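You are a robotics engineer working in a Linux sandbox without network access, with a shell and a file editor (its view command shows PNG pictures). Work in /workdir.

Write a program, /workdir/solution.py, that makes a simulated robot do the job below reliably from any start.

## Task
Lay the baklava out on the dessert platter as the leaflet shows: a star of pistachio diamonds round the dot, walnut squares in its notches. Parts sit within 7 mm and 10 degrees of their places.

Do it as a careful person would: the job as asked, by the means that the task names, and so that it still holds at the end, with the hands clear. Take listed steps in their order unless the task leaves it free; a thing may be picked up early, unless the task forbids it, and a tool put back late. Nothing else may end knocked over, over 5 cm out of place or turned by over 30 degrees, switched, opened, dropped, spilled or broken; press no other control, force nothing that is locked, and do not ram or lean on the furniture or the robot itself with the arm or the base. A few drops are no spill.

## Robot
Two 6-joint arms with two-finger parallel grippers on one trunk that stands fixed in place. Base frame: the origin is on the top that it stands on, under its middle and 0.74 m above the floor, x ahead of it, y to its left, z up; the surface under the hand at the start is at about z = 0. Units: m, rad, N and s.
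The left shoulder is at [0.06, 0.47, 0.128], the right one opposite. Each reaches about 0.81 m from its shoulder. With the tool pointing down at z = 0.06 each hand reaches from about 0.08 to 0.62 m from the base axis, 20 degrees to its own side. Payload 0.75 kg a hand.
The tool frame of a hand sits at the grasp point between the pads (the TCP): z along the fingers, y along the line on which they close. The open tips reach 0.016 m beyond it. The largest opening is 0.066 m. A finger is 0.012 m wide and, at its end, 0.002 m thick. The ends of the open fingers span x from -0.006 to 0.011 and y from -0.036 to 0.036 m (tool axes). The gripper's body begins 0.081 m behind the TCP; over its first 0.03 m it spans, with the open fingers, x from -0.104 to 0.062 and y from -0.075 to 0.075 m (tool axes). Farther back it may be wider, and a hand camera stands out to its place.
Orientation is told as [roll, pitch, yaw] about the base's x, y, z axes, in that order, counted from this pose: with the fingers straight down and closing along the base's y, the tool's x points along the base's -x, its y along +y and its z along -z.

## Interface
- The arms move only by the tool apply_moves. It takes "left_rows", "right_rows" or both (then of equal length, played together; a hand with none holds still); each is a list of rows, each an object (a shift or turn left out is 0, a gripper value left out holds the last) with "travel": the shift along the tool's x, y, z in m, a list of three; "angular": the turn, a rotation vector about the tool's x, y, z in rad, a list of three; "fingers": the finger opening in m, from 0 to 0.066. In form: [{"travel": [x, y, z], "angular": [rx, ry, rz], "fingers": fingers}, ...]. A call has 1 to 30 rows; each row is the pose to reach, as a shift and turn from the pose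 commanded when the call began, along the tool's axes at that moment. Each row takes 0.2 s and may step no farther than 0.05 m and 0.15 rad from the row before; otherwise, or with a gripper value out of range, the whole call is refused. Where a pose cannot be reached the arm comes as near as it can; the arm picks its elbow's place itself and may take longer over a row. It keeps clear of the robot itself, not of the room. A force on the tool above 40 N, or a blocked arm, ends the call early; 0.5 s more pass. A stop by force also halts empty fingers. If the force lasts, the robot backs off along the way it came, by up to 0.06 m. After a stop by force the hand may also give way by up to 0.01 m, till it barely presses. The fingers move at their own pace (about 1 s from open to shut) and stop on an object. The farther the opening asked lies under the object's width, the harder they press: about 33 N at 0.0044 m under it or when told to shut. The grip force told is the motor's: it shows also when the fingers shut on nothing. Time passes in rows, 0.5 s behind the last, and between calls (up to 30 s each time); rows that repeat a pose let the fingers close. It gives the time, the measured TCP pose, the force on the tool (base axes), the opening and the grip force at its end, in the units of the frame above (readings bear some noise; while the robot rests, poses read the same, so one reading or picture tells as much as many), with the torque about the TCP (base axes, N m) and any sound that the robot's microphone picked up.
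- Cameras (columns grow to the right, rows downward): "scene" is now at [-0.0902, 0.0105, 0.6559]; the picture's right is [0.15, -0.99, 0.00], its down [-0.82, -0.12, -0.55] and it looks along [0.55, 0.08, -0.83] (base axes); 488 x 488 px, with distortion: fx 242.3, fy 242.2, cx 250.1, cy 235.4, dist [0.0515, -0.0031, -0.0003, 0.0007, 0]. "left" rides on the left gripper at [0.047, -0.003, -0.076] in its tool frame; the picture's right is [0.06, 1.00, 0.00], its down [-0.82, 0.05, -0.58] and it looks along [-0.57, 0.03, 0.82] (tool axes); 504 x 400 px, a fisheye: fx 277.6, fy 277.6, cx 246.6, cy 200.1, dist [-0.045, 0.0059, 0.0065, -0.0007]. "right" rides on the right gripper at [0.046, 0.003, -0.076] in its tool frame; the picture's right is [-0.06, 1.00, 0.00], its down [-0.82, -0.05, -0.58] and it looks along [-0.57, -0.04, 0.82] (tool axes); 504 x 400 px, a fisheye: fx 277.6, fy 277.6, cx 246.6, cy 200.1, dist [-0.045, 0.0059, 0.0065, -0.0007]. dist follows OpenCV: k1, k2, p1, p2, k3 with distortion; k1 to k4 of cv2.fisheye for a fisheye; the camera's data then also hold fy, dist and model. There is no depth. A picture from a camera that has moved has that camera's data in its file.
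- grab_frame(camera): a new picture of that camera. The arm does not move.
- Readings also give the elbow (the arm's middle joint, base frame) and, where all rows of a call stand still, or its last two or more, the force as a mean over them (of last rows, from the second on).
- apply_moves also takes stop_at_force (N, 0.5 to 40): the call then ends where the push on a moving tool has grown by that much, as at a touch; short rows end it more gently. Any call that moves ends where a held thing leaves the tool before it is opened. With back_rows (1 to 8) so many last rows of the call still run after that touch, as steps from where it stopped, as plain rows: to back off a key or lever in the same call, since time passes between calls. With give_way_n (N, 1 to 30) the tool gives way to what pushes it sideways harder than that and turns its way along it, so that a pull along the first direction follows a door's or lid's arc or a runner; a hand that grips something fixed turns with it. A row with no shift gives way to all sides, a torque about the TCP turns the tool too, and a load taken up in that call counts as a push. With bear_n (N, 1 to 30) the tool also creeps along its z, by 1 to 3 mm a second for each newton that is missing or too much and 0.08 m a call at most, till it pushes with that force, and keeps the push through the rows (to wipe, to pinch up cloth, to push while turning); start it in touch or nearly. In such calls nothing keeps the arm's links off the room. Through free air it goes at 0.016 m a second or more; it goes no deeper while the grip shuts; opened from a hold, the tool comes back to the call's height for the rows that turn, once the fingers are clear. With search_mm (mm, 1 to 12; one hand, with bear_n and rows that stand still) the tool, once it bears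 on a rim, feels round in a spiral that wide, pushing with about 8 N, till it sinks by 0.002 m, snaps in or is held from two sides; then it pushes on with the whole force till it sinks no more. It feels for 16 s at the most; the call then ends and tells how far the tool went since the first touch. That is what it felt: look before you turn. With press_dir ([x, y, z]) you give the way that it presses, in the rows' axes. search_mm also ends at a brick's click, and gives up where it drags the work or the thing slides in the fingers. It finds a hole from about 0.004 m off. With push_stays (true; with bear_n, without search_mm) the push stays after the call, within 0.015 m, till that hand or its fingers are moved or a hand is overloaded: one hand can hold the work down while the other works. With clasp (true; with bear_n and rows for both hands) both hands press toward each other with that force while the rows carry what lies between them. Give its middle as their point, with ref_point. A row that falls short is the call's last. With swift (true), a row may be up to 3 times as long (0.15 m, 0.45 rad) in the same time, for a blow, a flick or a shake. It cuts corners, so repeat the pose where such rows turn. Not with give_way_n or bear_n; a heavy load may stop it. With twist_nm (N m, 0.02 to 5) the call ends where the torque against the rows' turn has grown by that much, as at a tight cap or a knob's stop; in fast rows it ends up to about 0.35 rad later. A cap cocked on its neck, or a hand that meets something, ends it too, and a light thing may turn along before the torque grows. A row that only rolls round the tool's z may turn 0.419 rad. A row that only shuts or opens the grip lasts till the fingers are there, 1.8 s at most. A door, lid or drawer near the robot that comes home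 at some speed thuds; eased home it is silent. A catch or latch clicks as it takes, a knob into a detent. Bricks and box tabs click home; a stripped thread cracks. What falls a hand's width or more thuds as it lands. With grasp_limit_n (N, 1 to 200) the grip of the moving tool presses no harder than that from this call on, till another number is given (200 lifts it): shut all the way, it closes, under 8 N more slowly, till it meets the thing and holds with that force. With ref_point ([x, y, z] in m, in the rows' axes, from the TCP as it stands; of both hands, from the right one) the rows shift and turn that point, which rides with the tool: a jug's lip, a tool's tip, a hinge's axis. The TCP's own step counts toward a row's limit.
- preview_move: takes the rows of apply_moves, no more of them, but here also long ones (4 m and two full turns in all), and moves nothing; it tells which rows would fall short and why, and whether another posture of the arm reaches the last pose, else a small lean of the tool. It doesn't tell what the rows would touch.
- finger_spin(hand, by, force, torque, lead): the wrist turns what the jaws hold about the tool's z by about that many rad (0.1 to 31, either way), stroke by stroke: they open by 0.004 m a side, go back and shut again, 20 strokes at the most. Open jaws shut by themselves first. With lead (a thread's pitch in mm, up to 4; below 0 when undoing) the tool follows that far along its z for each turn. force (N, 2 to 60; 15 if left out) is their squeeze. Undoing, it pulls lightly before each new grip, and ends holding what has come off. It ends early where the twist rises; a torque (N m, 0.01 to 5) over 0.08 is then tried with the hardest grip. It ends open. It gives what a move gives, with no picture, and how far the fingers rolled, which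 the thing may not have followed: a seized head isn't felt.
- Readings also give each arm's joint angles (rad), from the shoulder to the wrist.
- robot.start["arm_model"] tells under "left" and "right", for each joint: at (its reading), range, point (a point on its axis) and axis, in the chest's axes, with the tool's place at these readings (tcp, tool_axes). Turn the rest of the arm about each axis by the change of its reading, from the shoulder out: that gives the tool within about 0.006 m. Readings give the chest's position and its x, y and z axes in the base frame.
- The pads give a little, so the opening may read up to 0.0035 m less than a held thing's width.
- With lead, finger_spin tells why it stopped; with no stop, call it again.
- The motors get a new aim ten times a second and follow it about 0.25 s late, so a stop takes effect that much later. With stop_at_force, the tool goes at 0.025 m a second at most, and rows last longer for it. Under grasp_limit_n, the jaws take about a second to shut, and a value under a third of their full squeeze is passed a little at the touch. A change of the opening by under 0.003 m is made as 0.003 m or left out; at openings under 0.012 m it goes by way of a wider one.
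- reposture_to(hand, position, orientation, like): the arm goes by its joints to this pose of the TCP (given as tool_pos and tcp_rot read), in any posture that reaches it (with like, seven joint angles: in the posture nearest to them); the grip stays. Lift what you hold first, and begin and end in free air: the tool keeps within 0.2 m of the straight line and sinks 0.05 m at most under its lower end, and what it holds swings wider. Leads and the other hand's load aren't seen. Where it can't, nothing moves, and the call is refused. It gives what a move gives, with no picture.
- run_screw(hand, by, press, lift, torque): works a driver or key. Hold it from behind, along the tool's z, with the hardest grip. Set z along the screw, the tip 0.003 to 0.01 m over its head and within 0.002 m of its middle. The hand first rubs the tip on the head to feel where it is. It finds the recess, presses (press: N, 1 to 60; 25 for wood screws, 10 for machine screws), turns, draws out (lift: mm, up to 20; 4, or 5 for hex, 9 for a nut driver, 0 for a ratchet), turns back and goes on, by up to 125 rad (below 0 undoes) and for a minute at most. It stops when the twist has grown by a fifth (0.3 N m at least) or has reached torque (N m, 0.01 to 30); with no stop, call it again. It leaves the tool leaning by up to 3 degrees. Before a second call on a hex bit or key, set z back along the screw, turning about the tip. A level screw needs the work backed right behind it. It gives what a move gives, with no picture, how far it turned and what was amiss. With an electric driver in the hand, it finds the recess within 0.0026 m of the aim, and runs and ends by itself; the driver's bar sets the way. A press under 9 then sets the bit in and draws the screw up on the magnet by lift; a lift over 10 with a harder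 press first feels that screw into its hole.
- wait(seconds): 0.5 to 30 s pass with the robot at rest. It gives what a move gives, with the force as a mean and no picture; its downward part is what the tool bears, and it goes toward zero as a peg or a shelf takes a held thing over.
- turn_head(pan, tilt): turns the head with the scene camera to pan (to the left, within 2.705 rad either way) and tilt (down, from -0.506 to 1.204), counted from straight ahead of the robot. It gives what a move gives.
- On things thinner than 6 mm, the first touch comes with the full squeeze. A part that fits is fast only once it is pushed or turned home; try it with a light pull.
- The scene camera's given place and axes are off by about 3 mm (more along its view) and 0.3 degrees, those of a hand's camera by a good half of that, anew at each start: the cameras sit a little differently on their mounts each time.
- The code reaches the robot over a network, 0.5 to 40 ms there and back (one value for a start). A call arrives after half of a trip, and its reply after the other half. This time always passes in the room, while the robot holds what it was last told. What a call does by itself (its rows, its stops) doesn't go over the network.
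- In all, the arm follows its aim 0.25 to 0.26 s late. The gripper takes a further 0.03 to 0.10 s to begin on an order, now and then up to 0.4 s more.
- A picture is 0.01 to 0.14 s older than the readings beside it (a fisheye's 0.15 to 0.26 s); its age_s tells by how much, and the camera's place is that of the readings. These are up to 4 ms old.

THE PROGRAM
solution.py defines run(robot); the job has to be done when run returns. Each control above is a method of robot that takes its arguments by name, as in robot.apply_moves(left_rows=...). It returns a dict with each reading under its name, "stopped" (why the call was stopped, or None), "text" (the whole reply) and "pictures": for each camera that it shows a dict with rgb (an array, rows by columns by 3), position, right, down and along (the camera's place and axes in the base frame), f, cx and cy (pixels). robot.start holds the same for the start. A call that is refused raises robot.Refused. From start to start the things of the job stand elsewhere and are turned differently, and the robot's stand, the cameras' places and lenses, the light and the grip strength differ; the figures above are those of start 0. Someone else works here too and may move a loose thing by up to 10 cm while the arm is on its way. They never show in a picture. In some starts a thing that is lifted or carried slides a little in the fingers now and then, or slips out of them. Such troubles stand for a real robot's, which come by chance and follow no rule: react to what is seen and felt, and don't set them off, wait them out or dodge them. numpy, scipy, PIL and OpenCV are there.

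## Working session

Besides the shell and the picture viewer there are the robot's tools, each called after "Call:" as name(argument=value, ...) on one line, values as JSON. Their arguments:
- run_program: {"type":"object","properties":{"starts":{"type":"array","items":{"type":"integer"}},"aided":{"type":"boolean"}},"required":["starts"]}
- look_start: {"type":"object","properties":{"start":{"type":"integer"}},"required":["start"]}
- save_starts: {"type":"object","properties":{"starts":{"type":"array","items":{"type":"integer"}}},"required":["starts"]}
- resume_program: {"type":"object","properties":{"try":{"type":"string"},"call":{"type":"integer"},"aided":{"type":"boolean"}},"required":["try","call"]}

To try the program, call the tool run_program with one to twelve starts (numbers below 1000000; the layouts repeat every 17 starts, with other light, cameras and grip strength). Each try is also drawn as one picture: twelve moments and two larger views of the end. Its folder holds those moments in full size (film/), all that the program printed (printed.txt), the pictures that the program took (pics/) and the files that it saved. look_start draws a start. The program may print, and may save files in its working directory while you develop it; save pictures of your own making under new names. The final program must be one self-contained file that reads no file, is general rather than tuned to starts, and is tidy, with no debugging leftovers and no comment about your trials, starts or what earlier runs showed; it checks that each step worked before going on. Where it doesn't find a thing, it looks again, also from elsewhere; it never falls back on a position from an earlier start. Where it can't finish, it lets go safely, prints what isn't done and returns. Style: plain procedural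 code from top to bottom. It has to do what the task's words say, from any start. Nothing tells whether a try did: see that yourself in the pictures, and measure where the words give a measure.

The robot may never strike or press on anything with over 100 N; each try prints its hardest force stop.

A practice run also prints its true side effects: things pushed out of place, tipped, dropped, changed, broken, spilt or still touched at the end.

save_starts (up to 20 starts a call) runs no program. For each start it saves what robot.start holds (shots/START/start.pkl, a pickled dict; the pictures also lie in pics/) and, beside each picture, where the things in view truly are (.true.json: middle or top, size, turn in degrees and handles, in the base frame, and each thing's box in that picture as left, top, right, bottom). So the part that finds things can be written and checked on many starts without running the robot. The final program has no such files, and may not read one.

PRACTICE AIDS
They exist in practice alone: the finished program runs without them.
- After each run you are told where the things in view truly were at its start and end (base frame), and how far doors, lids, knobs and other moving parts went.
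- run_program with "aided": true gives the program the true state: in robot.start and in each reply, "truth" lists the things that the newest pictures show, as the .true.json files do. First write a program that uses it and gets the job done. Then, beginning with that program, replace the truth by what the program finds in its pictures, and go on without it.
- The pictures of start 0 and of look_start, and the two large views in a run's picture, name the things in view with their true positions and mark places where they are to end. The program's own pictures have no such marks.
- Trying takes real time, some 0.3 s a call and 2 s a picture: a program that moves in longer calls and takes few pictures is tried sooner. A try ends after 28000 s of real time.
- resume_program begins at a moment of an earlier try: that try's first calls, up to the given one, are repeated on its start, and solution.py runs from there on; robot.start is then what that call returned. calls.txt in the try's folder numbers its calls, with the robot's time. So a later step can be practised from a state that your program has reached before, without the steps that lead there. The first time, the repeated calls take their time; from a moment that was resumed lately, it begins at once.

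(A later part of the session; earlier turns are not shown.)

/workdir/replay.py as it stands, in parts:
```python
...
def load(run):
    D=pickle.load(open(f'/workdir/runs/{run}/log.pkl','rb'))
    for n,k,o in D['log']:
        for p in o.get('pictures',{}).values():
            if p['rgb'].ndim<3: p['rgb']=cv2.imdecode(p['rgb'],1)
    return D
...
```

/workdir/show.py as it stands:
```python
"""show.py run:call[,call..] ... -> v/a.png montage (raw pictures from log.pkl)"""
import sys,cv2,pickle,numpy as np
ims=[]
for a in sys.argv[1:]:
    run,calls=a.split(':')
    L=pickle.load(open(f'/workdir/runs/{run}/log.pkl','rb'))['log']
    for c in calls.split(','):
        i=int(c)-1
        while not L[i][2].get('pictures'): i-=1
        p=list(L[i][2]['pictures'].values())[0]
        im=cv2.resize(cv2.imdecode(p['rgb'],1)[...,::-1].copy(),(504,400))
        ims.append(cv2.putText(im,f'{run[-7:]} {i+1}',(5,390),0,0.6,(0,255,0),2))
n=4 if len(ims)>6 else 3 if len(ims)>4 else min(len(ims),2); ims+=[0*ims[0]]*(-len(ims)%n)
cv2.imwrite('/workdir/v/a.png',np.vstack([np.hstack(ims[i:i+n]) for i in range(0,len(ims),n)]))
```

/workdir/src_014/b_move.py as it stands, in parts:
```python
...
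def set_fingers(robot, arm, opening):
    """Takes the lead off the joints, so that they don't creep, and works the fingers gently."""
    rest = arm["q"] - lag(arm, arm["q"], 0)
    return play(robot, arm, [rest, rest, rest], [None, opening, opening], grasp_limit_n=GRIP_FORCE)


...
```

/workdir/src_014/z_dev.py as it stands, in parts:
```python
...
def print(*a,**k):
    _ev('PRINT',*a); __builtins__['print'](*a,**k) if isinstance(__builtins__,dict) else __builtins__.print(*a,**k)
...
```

```bash
cd /workdir && cat > m10.py <<'E'
import pickle,sys,numpy as np
np.set_printoptions(linewidth=220,precision=1,suppress=True)
L=pickle.load(open(f'runs/{sys.argv[1]}/log.pkl','rb'))['log']
for r in pickle.load(open(f'v/moves_{sys.argv[1]}.pkl','rb')):
    if int(sys.argv[2])<=r['call']<=int(sys.argv[3]) and r['goal'] is not None:
        e=r['q']-r['goal']; e[5]=(e[5]+np.pi)%(2*np.pi)-np.pi; o=L[r['call']-1][2]
        print(r['call'],[b for b in r['by'] if b not in('move_and_check','settle','rise')][0][:7],'x',(r['J']@e*1000)[:3],'q',np.round(r['q'],2).tolist(),'dq',(r['goal']-r['q0'])[1:3]*1000,'q-cmd',(r['q']-r['cmd'][-1])*1000,'wo %.3f'%np.linalg.norm(r['wo']),o[r['arm']+'_ft_force'])
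E
python3 m10.py 014_start5 482 516; echo; python3 m10.py 014_start3 336 341; echo;  python3 m10.py 014_start8 345 365; python3 show.py 014_start5:486,490,494 014_start3:340 014_start8:351,364
```

```text
482 pick x [-0.4 -0.  -0.6] q [0.99, 0.72, 0.95, 0.01, 1.46, 0.62] dq [-29.2 -88.4] q-cmd [-4.  49.4  1.   4.3  7.1 -9.9] wo 0.564 [0.3, -1.5, -2.9]
483 hover x [0.6 0.1 1.4] q [0.76, 0.85, 0.7, 0.02, 1.6, -0.38] dq [ 125.9 -230. ] q-cmd [  2.8  24.7 -15.1  -1.9  19.5   7. ] wo 0.587 [-7.4, 6.9, -2.1]
485 hover x [ 0.6 -1.5  1.3] q [0.77, 0.93, 0.55, 0.03, 1.67, -0.39] dq [  62.7 -122.2] q-cmd [-10.1  34.5 -29.4   0.9  25.6   6.4] wo 0.596 [-6.9, 6.7, -1.9]
487 hover x [1.6 0.5 0.9] q [0.75, 0.9, 0.61, 0.04, 1.64, 1.17] dq [-39.8  80.2] q-cmd [ -0.7  63.5 -40.4   2.9  29.3  -7.1] wo 0.593 [0.0, 0.6, -2.8]
489 hover x [ 1.5 -1.5  2.2] q [0.77, 0.82, 0.75, 0.01, 1.54, 2.75] dq [-77.9 150.5] q-cmd [ -9.   53.8 -22.6   0.6  11.6  -6.3] wo 0.583 [8.4, -7.8, -0.2]
491 slip_in x [ 0.4 -1.   2.9] q [0.76, 0.78, 0.85, 0.01, 1.48, 2.74] dq [-37.7 106.6] q-cmd [  4.1  50.8 -20.6  -4.4  15.    2.7] wo 0.574 [8.0, -7.6, 0.5]
492 slip_in x [-0.2  0.7 -1.3] q [0.76, 0.79, 0.85, 0.02, 1.49, 2.74] dq [2.4 5.3] q-cmd [  1.3  30.3 -22.5   0.2  24.   -7.9] wo 0.574 [-3.0, 3.3, -1.0]
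493 slip_in x [ 1.6 -2.   3.1] q [0.76, 0.79, 0.88, 0.02, 1.44, 2.74] dq [-0.5 38.9] q-cmd [ -9.7  40.1 -26.3   4.   17.   -1.2] wo 0.571 [3.7, -1.8, 0.8]
495 lift_lo x [ 1.8 -1.4  1.6] q [0.76, 0.79, 0.81, 0.02, 1.49, 2.74] dq [ -6.1 -45.2] q-cmd [ -3.7  58.  -16.7  -0.2  17.8  -3. ] wo 0.577 [0.0, 0.0, -2.2]
497 face x [-0.   0.5  1.6] q [0.82, 0.33, 1.19, 0.02, 1.62, -0.02] dq [-454.4  372.6] q-cmd [-11.8  42.2 -14.3   2.4  13.9   1.3] wo 0.533 [1.8, -1.4, -0.7]
499 face x [ 2.9 -0.4  2.2] q [0.87, 0.38, 1.11, 0.02, 1.65, 0.84] dq [ 50.  -77.3] q-cmd [-14.4  23.2  -6.9   2.2   8.  -15.2] wo 0.544 [-1.5, 2.2, -1.6]
501 face x [ 1.5 -0.5  2.5] q [0.76, 0.39, 1.08, 0.02, 1.66, -0.87] dq [ 13.8 -12.6] q-cmd [  1.1  26.3 -13.8  -0.3  15.9   3.7] wo 0.548 [-5.0, 4.1, -3.0]
504 hover x [ 2.3 -2.4  4.7] q [0.76, 0.79, 0.79, 0.02, 1.51, 2.74] dq [ 400.1 -277. ] q-cmd [ -4.8  26.6 -14.6   0.7  14.8  -9.6] wo 0.579 [-4.3, 3.3, -0.5]
506 slip_in x [ 1.  -2.1  1. ] q [0.76, 0.78, 0.86, 0.02, 1.45, 2.74] dq [-19.8  83.8] q-cmd [ -9.6  60.7 -32.8  -3.4  23.   -2.7] wo 0.573 [7.8, -7.3, -0.3]
507 slip_in x [ 1.8 -0.9  3. ] q [0.76, 0.77, 0.87, 0.02, 1.44, 2.74] dq [-8.1 18.3] q-cmd [  1.4  53.4 -21.   -3.6  16.2  -2.7] wo 0.572 [7.1, -8.0, -0.3]
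508 slip_in x [-0.2 -0.2  0.4] q [0.76, 0.77, 0.88, 0.02, 1.44, 2.74] dq [2.1 5.7] q-cmd [ -4.6  24.5 -12.   -1.6  10.5  -2.8] wo 0.571 [1.3, -0.7, 0.5]
509 slip_in x [ 1.3 -1.4  2. ] q [0.76, 0.77, 0.92, 0.02, 1.39, 2.73] dq [ 8.6 27.4] q-cmd [-4.8 17.2 -4.   1.2 -0.6  1.1] wo 0.567 [1.1, -0.6, 1.1]
511 lower_t x [ 1.4 -2.   2.8] q [0.76, 0.78, 0.94, 0.03, 1.34, 2.74] dq [14.  31.8] q-cmd [  2.2  21.4 -17.1  -1.5  11.2  -8. ] wo 0.564 [0.4, -1.1, 2.4]
513 lower_t x [ 1.4 -1.   0.9] q [0.76, 0.79, 0.93, 0.03, 1.36, 2.75] dq [ 8.3 -7.6] q-cmd [ -6.   22.3  -3.7   5.7   7.1 -11.6] wo 0.566 [-5.4, 5.7, -0.7]
515 lower_t x [ 1.5 -0.5  1. ] q [0.76, 0.79, 0.93, 0.03, 1.36, 2.75] dq [ 2.  -1.1] q-cmd [-4.6 20.3 -0.1  0.4  2.7 -6.4] wo 0.566 [-1.1, 1.1, -1.5]

336 hover x [ 0.1  0.  -0.6] q [1.01, 0.85, 0.71, -0.01, 1.46, -0.09] dq [ 435.2 -783. ] q-cmd [ -5.4   3.2  33.7  -2.3 -12.5   5.7] wo 0.586 [-4.6, -7.5, -1.2]
338 slip_in x [ 0.7 -0.5 -0.4] q [1.01, 0.88, 0.69, -0.03, 1.47, -0.04] dq [ 20.8 -12.8] q-cmd [-1.   7.9 23.5  0.6 -3.2 -4.2] wo 0.587 [-4.6, -8.2, -1.6]
339 slip_in x [0.7 1.  6.4] q [1.01, 0.88, 0.71, -0.03, 1.44, -0.05] dq [-0.9 42.4] q-cmd [ -0.9  23.1 -13.8  -0.6  17.6   1.6] wo 0.586 [1.4, 2.7, 1.3]
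341 lift_lo x [ 0.2  0.2 -2. ] q [1.01, 0.89, 0.64, -0.03, 1.51, -0.05] dq [  1.6 -55.6] q-cmd [-0.4 17.8 10.4 -0.   5.2  5.3] wo 0.591 [-5.4, -7.4, -2.0]

345 hover x [ 0.4 -0.1  1.7] q [1.13, 0.93, 0.56, 0.02, 1.48, -0.06] dq [  58.4 -105.5] q-cmd [-6.1 12.9 13.6  0.   2.9  4. ] wo 0.596 [0.3, -0.3, 0.4]
347 slip_in x [ 0.5  1.1 -4.5] q [1.13, 0.93, 0.61, 0.02, 1.44, -0.06] dq [ 2.  33.5] q-cmd [-8.  13.2 13.7  1.9 -6.6  0.7] wo 0.593 [1.8, -3.8, 1.3]
348 slip_in x [-0.6 -0.7  7.9] q [1.14, 0.93, 0.58, 0.01, 1.46, -0.06] dq [ -2.1 -10.2] q-cmd [-5.5 36.   6.7  0.9 10.3 -2.4] wo 0.595 [-2.0, 4.9, -3.2]
349 slip_in x [-0.1  1.   0.2] q [1.13, 0.93, 0.6, 0.01, 1.45, -0.06] dq [ 4.8 16.1] q-cmd [ 8.   9.8  9.7 -2.8 -0.7  4. ] wo 0.594 [-1.9, 2.6, 0.4]
350 slip_in x [0.4 0.4 1. ] q [1.13, 0.93, 0.64, 0.01, 1.41, -0.06] dq [ 0.1 42.9] q-cmd [ 1.  27.1 -0.1 -4.4  6.3  5.5] wo 0.591 [2.1, -6.1, 0.8]
352 lift_lo x [-0.1  0.2  0.2] q [1.13, 0.93, 0.57, 0.01, 1.47, -0.06] dq [  5.6 -69.6] q-cmd [ 1.   6.7 27.8 -1.  -5.2 -0.4] wo 0.595 [-5.4, 10.5, -2.4]
353 face x [ 0.2 -0.2 -1.4] q [1.11, 0.62, 0.78, 0.01, 1.5, -0.01] dq [-316.   211.5] q-cmd [ 7.7 40.6 -3.3 -2.6  4.2 -3.8] wo 0.581 [4.7, -9.8, 2.2]
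355 face x [-0.5  0.8 -1.3] q [1.17, 0.53, 0.94, 0.0, 1.35, 0.85] dq [-88.3 159.3] q-cmd [-6.1 33.5  8.8  1.4 -1.4 -7.9] wo 0.564 [3.8, -8.2, 1.8]
357 face x [ 0.9 -0.2 -0. ] q [1.05, 0.55, 0.9, 0.04, 1.37, -0.87] dq [ 15.6 -33.9] q-cmd [ 5.6 13.3 11.1  0.   8.5  3.9] wo 0.569 [-4.7, 7.5, -2.7]
359 hover x [ 0.6 -1.6  1.2] q [1.14, 0.95, 0.52, 0.01, 1.5, -0.06] dq [ 402.8 -389.6] q-cmd [ -6.5   4.2  32.2   2.6 -13.9  -8. ] wo 0.598 [0.4, -0.2, 0.9]
361 slip_in x [ -0.8   2.3 -11.8] q [1.14, 0.95, 0.59, 0.01, 1.45, -0.06] dq [ 1.8 36.5] q-cmd [ -0.3  13.4  34.    2.1 -17.1   0.4] wo 0.594 [3.5, -8.4, 1.2]
362 slip_in x [ 0.7 -0.2  1.8] q [1.14, 0.95, 0.55, 0.0, 1.47, -0.06] dq [ -4.5 -29. ] q-cmd [-0.2 40.5 17.7 -1.2  3.1  2.4] wo 0.596 [-0.7, 0.5, -2.3]
363 slip_in x [0.4 0.  6.5] q [1.14, 0.94, 0.6, 0.01, 1.44, -0.06] dq [-3.9 55.3] q-cmd [-0.6 35.7 -3.6 -0.9  8.6 -6.7] wo 0.594 [4.1, -9.5, -0.4]
365 lift_lo x [ 0.  -0.4 -0. ] q [1.14, 0.95, 0.53, 0.01, 1.49, -0.06] dq [  7.6 -61.4] q-cmd [ 0.5 11.8 19.2  0.3  0.8 -1.8] wo 0.597 [-3.2, 6.6, -1.4]
```

View /workdir/v/a.png

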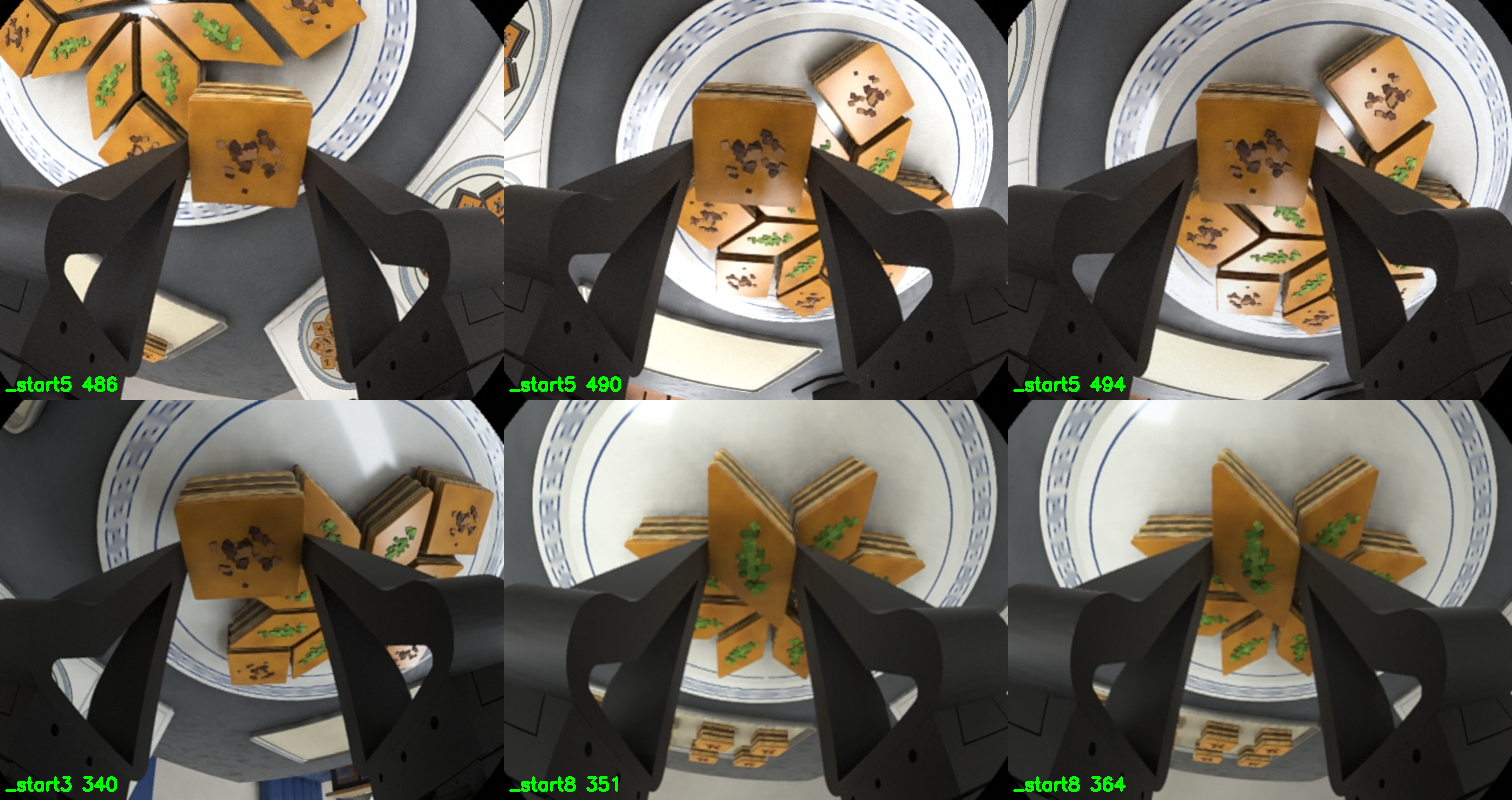

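```bash
cd /workdir && cat > m11.py <<'E'
import pickle,glob,numpy as np,collections
np.set_printoptions(linewidth=220,precision=1,suppress=True)
A=[]
for f in sorted(glob.glob('v/moves_014*')):
    R=pickle.load(open(f,'rb'))
    for r in R:
        if r['goal'] is None or not r['ok'] or r['touch']: continue
        e=r['q']-r['goal']; e[5]=(e[5]+np.pi)%(2*np.pi)-np.pi; x=r['J']@e*1000; dq=r['goal']-r['q0']
        A.append([np.linalg.norm(r['wo']),abs(dq[:3]).max(),*x[:3],abs(dq[1]),e[1]*1000,e[2]*1000])
    for arm in('left','right'):
        print(f[-11:-4],arm[0],' '.join('%d:%.0f,%.0f'%(r['call'],r['learnt'][:,1].mean()*1000,r['learnt'][:,2].mean()*1000) for r in [r for r in R if r['arm']==arm][::14]))
A=np.array(A)
for lo,hi in((0,.45),(.45,.52),(.52,.55),(.55,.565),(.565,.58),(.58,.59),(.59,.61)):
    for nm,m in(('small',A[:,1]<0.12),('large',A[:,1]>=0.12)):
        B=A[(A[:,0]>=lo)&(A[:,0]<hi)&m]
        if len(B): print(lo,hi,nm,len(B),'rms xy %.1f z %.1f'%(np.sqrt((B[:,2:4]**2).sum(1).mean()),np.sqrt((B[:,4]**2).mean())),'max z %.1f'%abs(B[:,4]).max(),'joint rms',np.sqrt((B[:,6:8]**2).mean(0)))
E
python3 m11.py
```

```text
_start0 l 7:0,0 30:2,1 51:0,0 73:1,-1 95:2,-2 116:1,1 139:2,-0 161:3,0 186:2,-1 228:-0,1 250:1,1 383:2,-2
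_start0 r 4:0,0 225:2,1 272:0,4 307:2,-0 330:1,-3 354:3,-5 377:-0,3 418:1,6 440:4,-2 463:1,-1
_start1 l 7:0,0 30:2,-1 52:3,-6 75:1,-4 97:2,-2 120:0,2 142:-1,6 162:2,-3 187:1,-0
_start1 r 4:0,0 211:0,4 233:5,-2 256:5,-5 277:4,-4 302:4,-3 325:1,-1 347:1,2 370:4,-2
start16 l 7:0,0 30:2,-1 71:0,0 113:2,-2 136:0,-2 181:2,-1 222:1,1 245:-1,3
start16 r 4:0,0 53:2,-2 94:2,-3 176:1,1 219:2,-4 290:2,-0 313:3,-1 336:1,-1 359:2,-2 381:0,-3 402:1,1 424:1,-1 447:0,-1
_start3 l 7:0,0 30:3,-3 52:0,3 74:1,-0 96:0,3 119:0,-1 143:2,-4 166:1,-1 208:2,-3 250:1,1 313:2,-2 372:1,1 396:2,-1 453:0,5 474:5,6 517:2,7 563:0,12
_start3 r 4:0,0 200:-1,1 241:0,1 286:-5,8 329:-2,7 352:1,2 420:-0,2 443:3,-5 495:2,-0 537:1,2 582:2,-1
_start5 l 7:0,0 33:3,-3 55:3,-3 78:2,-3 100:1,-3 122:0,-2 145:4,-4 167:-0,-2 212:3,-2 266:6,-9 384:11,-15 438:13,-19 483:11,-19 508:18,-20
_start5 r 4:0,0 186:5,-5 231:1,-1 271:1,-1 294:1,-2 319:0,-2 338:3,-0 361:3,-1 405:3,-2 453:2,0 474:3,-4 545:1,0
_start8 l 7:0,0 30:2,0 71:4,-3 115:-0,2 160:1,-1 202:3,-3 247:1,-2 269:-0,1 311:1,2 352:1,0 375:2,-1
_start8 r 4:0,0 53:1,-1 96:2,-2 139:-1,2 184:1,0 228:1,1 281:3,1 326:3,1 397:4,-1 419:5,-1 441:7,-6 463:5,-5 484:6,-3 506:5,-4 529:5,-3 551:5,-3 573:7,-8
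0 0.45 small 294 rms xy 1.1 z 1.0 max z 3.2 joint rms [2.7 3.8]
0 0.45 large 242 rms xy 1.4 z 1.1 max z 3.5 joint rms [3.4 3.9]
0.45 0.52 small 238 rms xy 1.0 z 1.0 max z 4.1 joint rms [2.6 4.4]
0.45 0.52 large 137 rms xy 1.3 z 1.2 max z 3.6 joint rms [3.2 5.4]
0.52 0.55 small 140 rms xy 1.1 z 1.3 max z 4.4 joint rms [2.9 5.9]
0.52 0.55 large 86 rms xy 1.3 z 1.2 max z 3.1 joint rms [3.6 6. ]
0.55 0.565 small 104 rms xy 1.0 z 1.6 max z 4.3 joint rms [3.3 6.4]
0.55 0.565 large 46 rms xy 1.1 z 1.2 max z 2.9 joint rms [3.4 6.3]
0.565 0.58 small 127 rms xy 1.1 z 1.7 max z 5.1 joint rms [4.1 7.7]
0.565 0.58 large 78 rms xy 1.4 z 1.7 max z 6.4 joint rms [4.8 8.1]
0.58 0.59 small 34 rms xy 1.0 z 2.4 max z 6.4 joint rms [3.7 9.9]
0.58 0.59 large 32 rms xy 1.3 z 2.2 max z 6.3 joint rms [4.5 8.3]
0.59 0.61 small 21 rms xy 1.0 z 3.8 max z 11.8 joint rms [ 5.7 13.3]
0.59 0.61 large 9 rms xy 1.3 z 3.8 max z 10.6 joint rms [ 7.7 12.1]
```

```bash
cd /workdir && cat > m12.py <<'E'
import re,subprocess,glob,numpy as np,sys
out=[]
for run in sorted(glob.glob(sys.argv[1])):
    run=run[5:]; fl={}
    for l in subprocess.run(['python3','mv.py',run],capture_output=True,text=True).stdout.splitlines():
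        if 'set_fingers' in l and ' z 0 ' in l: fl[int(l.split()[0])]=1
    E=open(f'runs/{run}/events.txt').read().splitlines(); lean=0
    for i,l in enumerate(E):
        if 'plan_move' in l and 'lean' in l: lean=abs(int(l.split()[4]))
        if ' hover shift' in l: f=l.split('finger')[1].split()[0]
        if 'lower_to_tops True' in l:
            m=re.search(r'^(\d+) set_fingers.* at \[\S+ \S+ (\S+)\]',E[i+1]); out.append((round(float(m[2])-49.1-lean*0.77/8,1),int(m[1]) in fl,f))
out.sort(); print(' '.join(f"{c}{'*' if k else ''}" for c,k,f in out))
E
python3 m12.py 'runs/014*'
```

```text
-0.3 0.0 0.0 0.2 0.3* 0.5 0.5 0.5 0.6 0.6 0.7 0.7 0.7 0.7 0.8 0.8* 0.9 0.9 0.9 0.9 0.9* 1.0 1.0 1.0 1.0 1.0 1.0 1.0 1.1 1.1 1.1 1.1* 1.2 1.2 1.2 1.2 1.3 1.3 1.3 1.3 1.3 1.3* 1.4 1.4 1.4 1.4* 1.5 1.5 1.5 1.5* 1.5* 1.6 1.6* 1.7 1.7 1.8 1.8 1.8* 2.0 2.1* 2.2 2.2 2.2 2.3* 2.4 2.6 2.6 2.7 2.8 3.2 3.7
```

```bash
cd /workdir && cat > dr.py <<'E'
"""dr.py 'glob' : drops"""
import pickle,sys,glob,numpy as np
for f in sorted(glob.glob(f'/workdir/runs/{sys.argv[1]}/log.pkl')):
    L=pickle.load(open(f,'rb'))['log']
    for i,(n,k,o) in enumerate(L):
        if o.get('stopped') and 'held' in o['stopped']:
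            h='left' if k.get('left_rows') else 'right'; p=np.array(o[h+'_tool_pos'])
            j=i-1
            while h+'_tool_pos' not in L[j][2]: j-=1
            p0=np.array(L[j][2][h+'_tool_pos'])
            near=lambda o,p:min((t for t in o.get('truth',[]) if 'bakl' in t['name']),key=lambda t:np.linalg.norm(np.array(t['centre'])-p),default=None)
            a,b=near(L[j][2],p0),near(o,p)
            s=lambda t:None if t is None else (t['name'][0],t['centre'],t['yaw'],t['tilt'])
            print(f.split('/')[3],i+1,o['stopped'][11:17],'of',len(k[h+'_rows']),'hand',np.round(p0,3).tolist(),np.round(p,3).tolist(),s(a),s(b),o.get('sound') or '')
E
python3 dr.py '0*'; python3 - <<'E'
import pickle
L=pickle.load(open('/workdir/runs/014_start5/log.pkl','rb'))['log']
print(L[307][2]['text'][:900])
E
```

```text
time_s: 513.9
left_tool_pos: [0.3183, 0.4719, 0.2185]
left_tcp_rot: [-0.012, 0.012, 0.005]
left_ft_force: [0.4, 0.0, 0.9]
left_ft_torque: [-0.02, -0.03, 0.02]
left_width: 0.0659
left_finger_force: 0.1
left_joint angles: [-0.017, -0.323, 0.0, 1.937, 0.012, 1.539, -0.012]
left_elbow: [0.021, 0.469, 0.431]
right_tool_pos: [0.334, -0.2382, 0.0827]
right_tcp_rot: [-0.035, -0.312, 1.382]
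right_ft_force: [-1.2, 0.7, -1.8]
right_ft_torque: [-0.03, -0.03, -0.01]
right_width: 0.022
right_finger_force: 0.1
right_joint angles: [0.597, -0.023, 0.0, 2.142, 0.272, 0.792, -0.951]
right_elbow: [0.1039, -0.4401, 0.4292]
right joints allow a turn about the tool's z of: [4.014, -2.094]
chest position: [-0.0001, 0.0001, 0.1282]
chest axes: [[1.0, 0.0, 0.0], [0.0, 1.0, 0.0], [0.0, 0.0, 1.0]]
head pan, tilt: [0.202, 0.916]
stopped in row 6 (right hand): the held thing left the tool; the commanded pose is now tTraceback (most recent call last):
  File "/workdir/dr.py", line 4, in <module>
    L=pickle.load(open(f,'rb'))['log']
      ~~~~~~~~~~~~~~~~~~~~~~~~~^^^^^^^
TypeError: list indices must be integers or slices, not str
```

```bash
cd /workdir && python3 dr.py '00[6-9]*' 2>&1 | tail -12; python3 dr.py '014*'; python3 - <<'E'
import pickle
L=pickle.load(open('/workdir/runs/014_start5/log.pkl','rb'))['log']
print(L[307][2]['text'][820:1300])
E
```

```text
007_start15 711 row 6  of 6 hand [0.362, -0.039, 0.045] [0.362, -0.04, 0.087] ('p', [0.36, -0.039, 0.022], -92.0, 0) ('p', [0.359, -0.037, 0.022], -91.0, 0) 
007_start5 510 row 6  of 6 hand [0.506, 0.49, 0.038] [0.505, 0.49, 0.078] ('p', [0.504, 0.486, 0.018], -86.0, 0) ('p', [0.5, 0.484, 0.018], -84.0, 0) 
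008_start0 87 row 10 of 14 hand [0.494, 0.319, 0.08] [0.342, 0.154, 0.086] ('p', [0.493, 0.321, 0.06], -96.0, 0) ('p', [0.337, 0.059, 0.022], -176.0, 0) 
008_start5 104 row 18 of 24 hand [0.358, 0.482, 0.079] [0.411, 0.154, 0.085] ('p', [0.357, 0.48, 0.059], -91.0, 0) ('p', [0.391, 0.15, 0.022], -91.0, 0) 
008_start5 480 row 6  of 6 hand [0.392, 0.057, 0.047] [0.392, 0.056, 0.092] ('p', [0.391, 0.058, 0.022], -91.0, 0) ('p', [0.395, 0.057, 0.022], -91.0, 0) 
008_start5 520 row 4  of 6 hand [0.397, 0.054, 0.051] [0.397, 0.053, 0.085] ('p', [0.398, 0.055, 0.022], -91.0, 0) ('p', [0.399, 0.055, 0.022], -91.0, 0) 
014_start0 172 row 6  of 6 hand [0.274, 0.429, 0.039] [0.275, 0.428, 0.082] ('p', [0.273, 0.431, 0.018], -91.0, 0) ('p', [0.282, 0.432, 0.018], -79.0, 0) 
014_start0 286 row 4  of 4 hand [0.37, 0.085, 0.086] [0.374, 0.096, 0.091] ('w', [0.363, 0.08, 0.06], -17.0, 1) ('w', [0.369, 0.092, 0.022], -18.0, 0) 
014_start0 349 row 6  of 6 hand [0.236, -0.269, 0.039] [0.236, -0.27, 0.08] ('w', [0.236, -0.272, 0.018], -100.0, 0) ('w', [0.235, -0.273, 0.018], -100.0, 0) 
014_start16 276 row 6  of 6 hand [0.278, -0.282, 0.037] [0.278, -0.281, 0.079] ('w', [0.277, -0.288, 0.018], -102.0, 0) ('w', [0.277, -0.287, 0.018], -100.0, 0) 
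014_start3 421 row 6  of 6 hand [0.438, -0.225, 0.04] [0.439, -0.224, 0.083] ('w', [0.36, -0.241, 0.018], -75.0, 0) ('w', [0.36, -0.241, 0.018], -75.0, 0) 
014_start5 224 row 9  of 13 hand [0.279, -0.141, 0.081] [0.331, -0.034, 0.084] ('w', [0.28, -0.147, 0.059], -105.0, 0) ('w', [0.296, -0.115, 0.022], -113.0, 11) 
014_start5 308 row 6  of 6 hand [0.332, -0.238, 0.04] [0.334, -0.238, 0.083] ('w', [0.333, -0.241, 0.018], -104.0, 0) ('w', [0.332, -0.243, 0.018], -104.0, 0) 
014_start8 245 row 6  of 6 hand [0.19, 0.185, 0.038] [0.19, 0.186, 0.079] ('p', [0.195, 0.197, 0.018], -107.0, 0) ('p', [0.197, 0.196, 0.018], -106.0, 0) 
in row 6 (right hand): the held thing left the tool; the commanded pose is now the measured one
```

```bash
cd /workdir && cat leaf.py | head -20; cat p4.py | head -40; cat probe.sh; cat views.py mkset.py | head -70
```

```text
from geo import *
L=pickle.load(open('runs/003_start4/log.pkl','rb'))
o=np.array([0.5523,0.0978,0]); ex=np.array([-0.0077,-0.4324,0]); ey=np.array([0.176,-0.003,0.246])
n=np.cross(ex,ey); n/=np.linalg.norm(n); ex/=np.linalg.norm(ex); ey=np.cross(n,ex)
outs=[]
for k,dot in [(1,(766-504,191)),(2,(1260-1008,186))]:
    p=L[k]; uv=(503-dot[0],399-dot[1])
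    d=rays(p,[uv])[0]; c=p['position']+d*((o-p['position'])@n)/(d@n)
    g=(np.arange(900)-450)*0.00013
    X=c+g[None,:,None]*ex-g[:,None,None]*ey
    m=proj(p,X).reshape(900,900,2).astype('f4')
    im=cv2.remap(p['rgb'][:,:,::-1],m[...,0],m[...,1],cv2.INTER_CUBIC)
    outs.append(im); cv2.imwrite(f'v/leaf{k}.png',im)
cv2.imwrite('v/a.png',outs[1])

def run(robot):
    arms = [make_arm(robot, name) for name in ("left", "right")]
    world = {"platter": level(0, 0, 0), "source": level(0, 0, 0), "laid": [], "blobs": [],
             "supply": {kind: [] for kind in HALF_DIAGONALS}}
    for arm in arms:
        set_aim(robot, arm, park_pose(arm))
        arm["parked"] = True
    spot_platter(robot, arms, world)
    arm = arms[1]
    calibrate(robot, arms, arm, world)
    survey(robot, arms, arm, world)
    place = spot("walnut", 0.03, -90, 45)
    for n in range(2):
        while not holds(arm):
            piece, around = find_supply(robot, arms, world, "walnut")
            grasp = best_grasp(arm, world, piece, around, place, [])[1]
            pick(robot, arm, piece, grasp, around)
        if n == 0:
            landing = hover(robot, arms, arm, world, place, False)
            lower(robot, arm, world, landing)
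            gauge = on_platter(world, held_piece(arm))
            T1 = inv(world["platter"]) @ tool_pose(arm)
            let_go(robot, arm, 0.004)
    way = unit(T1[:3, 1] * [1, 1, 0]); way *= -np.sign(way[1])
    def R(*f, **k):
        rest = arm["q"] - lag(arm, arm["q"], 0)
        o = play(robot, arm, [rest] * len(f), list(f), **k)
        return f"[{arm['opening']*1000:.1f} {_LOG[-1][2]['right_finger_force']}]"
    def both():
        T = [t for t in _LOG[-1][2]["truth"] if t["name"].startswith("walnut")]
        P = np.array([t for t in _LOG[-1][2]["truth"] if t["name"] == "dessert platter"][0]["centre"])
        T = sorted((t for t in T if norm(np.array(t["centre"]) - P) < 0.135), key=lambda t: norm(np.array(t["centre"][:2]) - tool_pose(arm)[:2, 3]))
        h, g = ({"kind": "walnut", "pose": level(*(np.array(t["centre"]) - P)[:2], PIECE_HEIGHT, np.radians(t["yaw"] + 45))} for t in T)
        back = level(0, 0, 0, -yaw_of(world["platter"]))
        g["pose"], h["pose"] = back @ g["pose"], back @ h["pose"]
        return g, h, gap(outline(g), outline(h)) * 1000
    def Q(f, up=0.0, **k):
        t0 = _LOG[-1][2]["time_s"]
        o = robot.apply_moves(right_rows=[{"travel": [0, 0, -up], "fingers": float(f)}], **k)
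#!/bin/bash
cd /workdir/src; cat a_base.py b_move.py c_see.py d_plan.py e_job.py ../$1 z_dev.py > ../solution.py; python3 -m py_compile ../solution.py
"""collect(run): replays a log and gives every hand view with the state at that time."""
from replay import *
import copy
def views(run,g):
    D=load(run); rb=Fake(D); arms={h:g['make_arm'](rb,h) for h in ('left','right')}; out=[]; done=set()
    w={'platter':g['level'](*D['start']['truth'][0]['centre'][:2],0.008) if 'truth' in D['start'] else g['match_platter'](g['make_view'](p:=[o for n,k,o in D['log'] if k.get('camera')=='scene'][0]['pictures']['scene'],g['camera_pose'](p)),g['level'](0.35,0,0),0.3)}
    for i,(n,k,o) in enumerate(D['log']):
        if 'time_s' in o:
            for a in arms.values(): g['note_readings'](a,o)
        elif k['camera']!='scene':
            a=arms[k['camera']]; p=o['pictures'][k['camera']]
            if a['name'] not in done: g['calibrate_mount'](a,p); done.add(a['name'])
            v=g['hand_view'](a,p); near=g['apart'](g['tool_pose'](a),w['platter'])<0.2 and (a['opening']<0.05 or a['read'][2,3]>0.1)
            ok=near and g['apart'](g['tool_pose'](a),w['platter'])<(0.13 if a['read'][2,3]<0.12 else 0.2) and g['measure_platter'](a,v,w,g['UNKNOWN'])
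            out.append(dict(i=i+1,arm=copy.deepcopy(a),view=v,ok=ok,platter=w['platter'].copy(),rgb=p['rgb'],truth=o.get('truth')))
    return out
"""mkset.py RUN.. : stores the hand views with truth in v/set_RUN.pkl"""
from views import *
exec(source())
for run in sys.argv[1:]:
    V=views(run,globals())
    for v in V:
        for k in ('red','blue','golden','light'): v['view'].pop(k)
    pickle.dump(V,open(f'v/set_{run}.pkl','wb'))
    print(run,len(V),sum(bool(v['ok']) for v in V))
```

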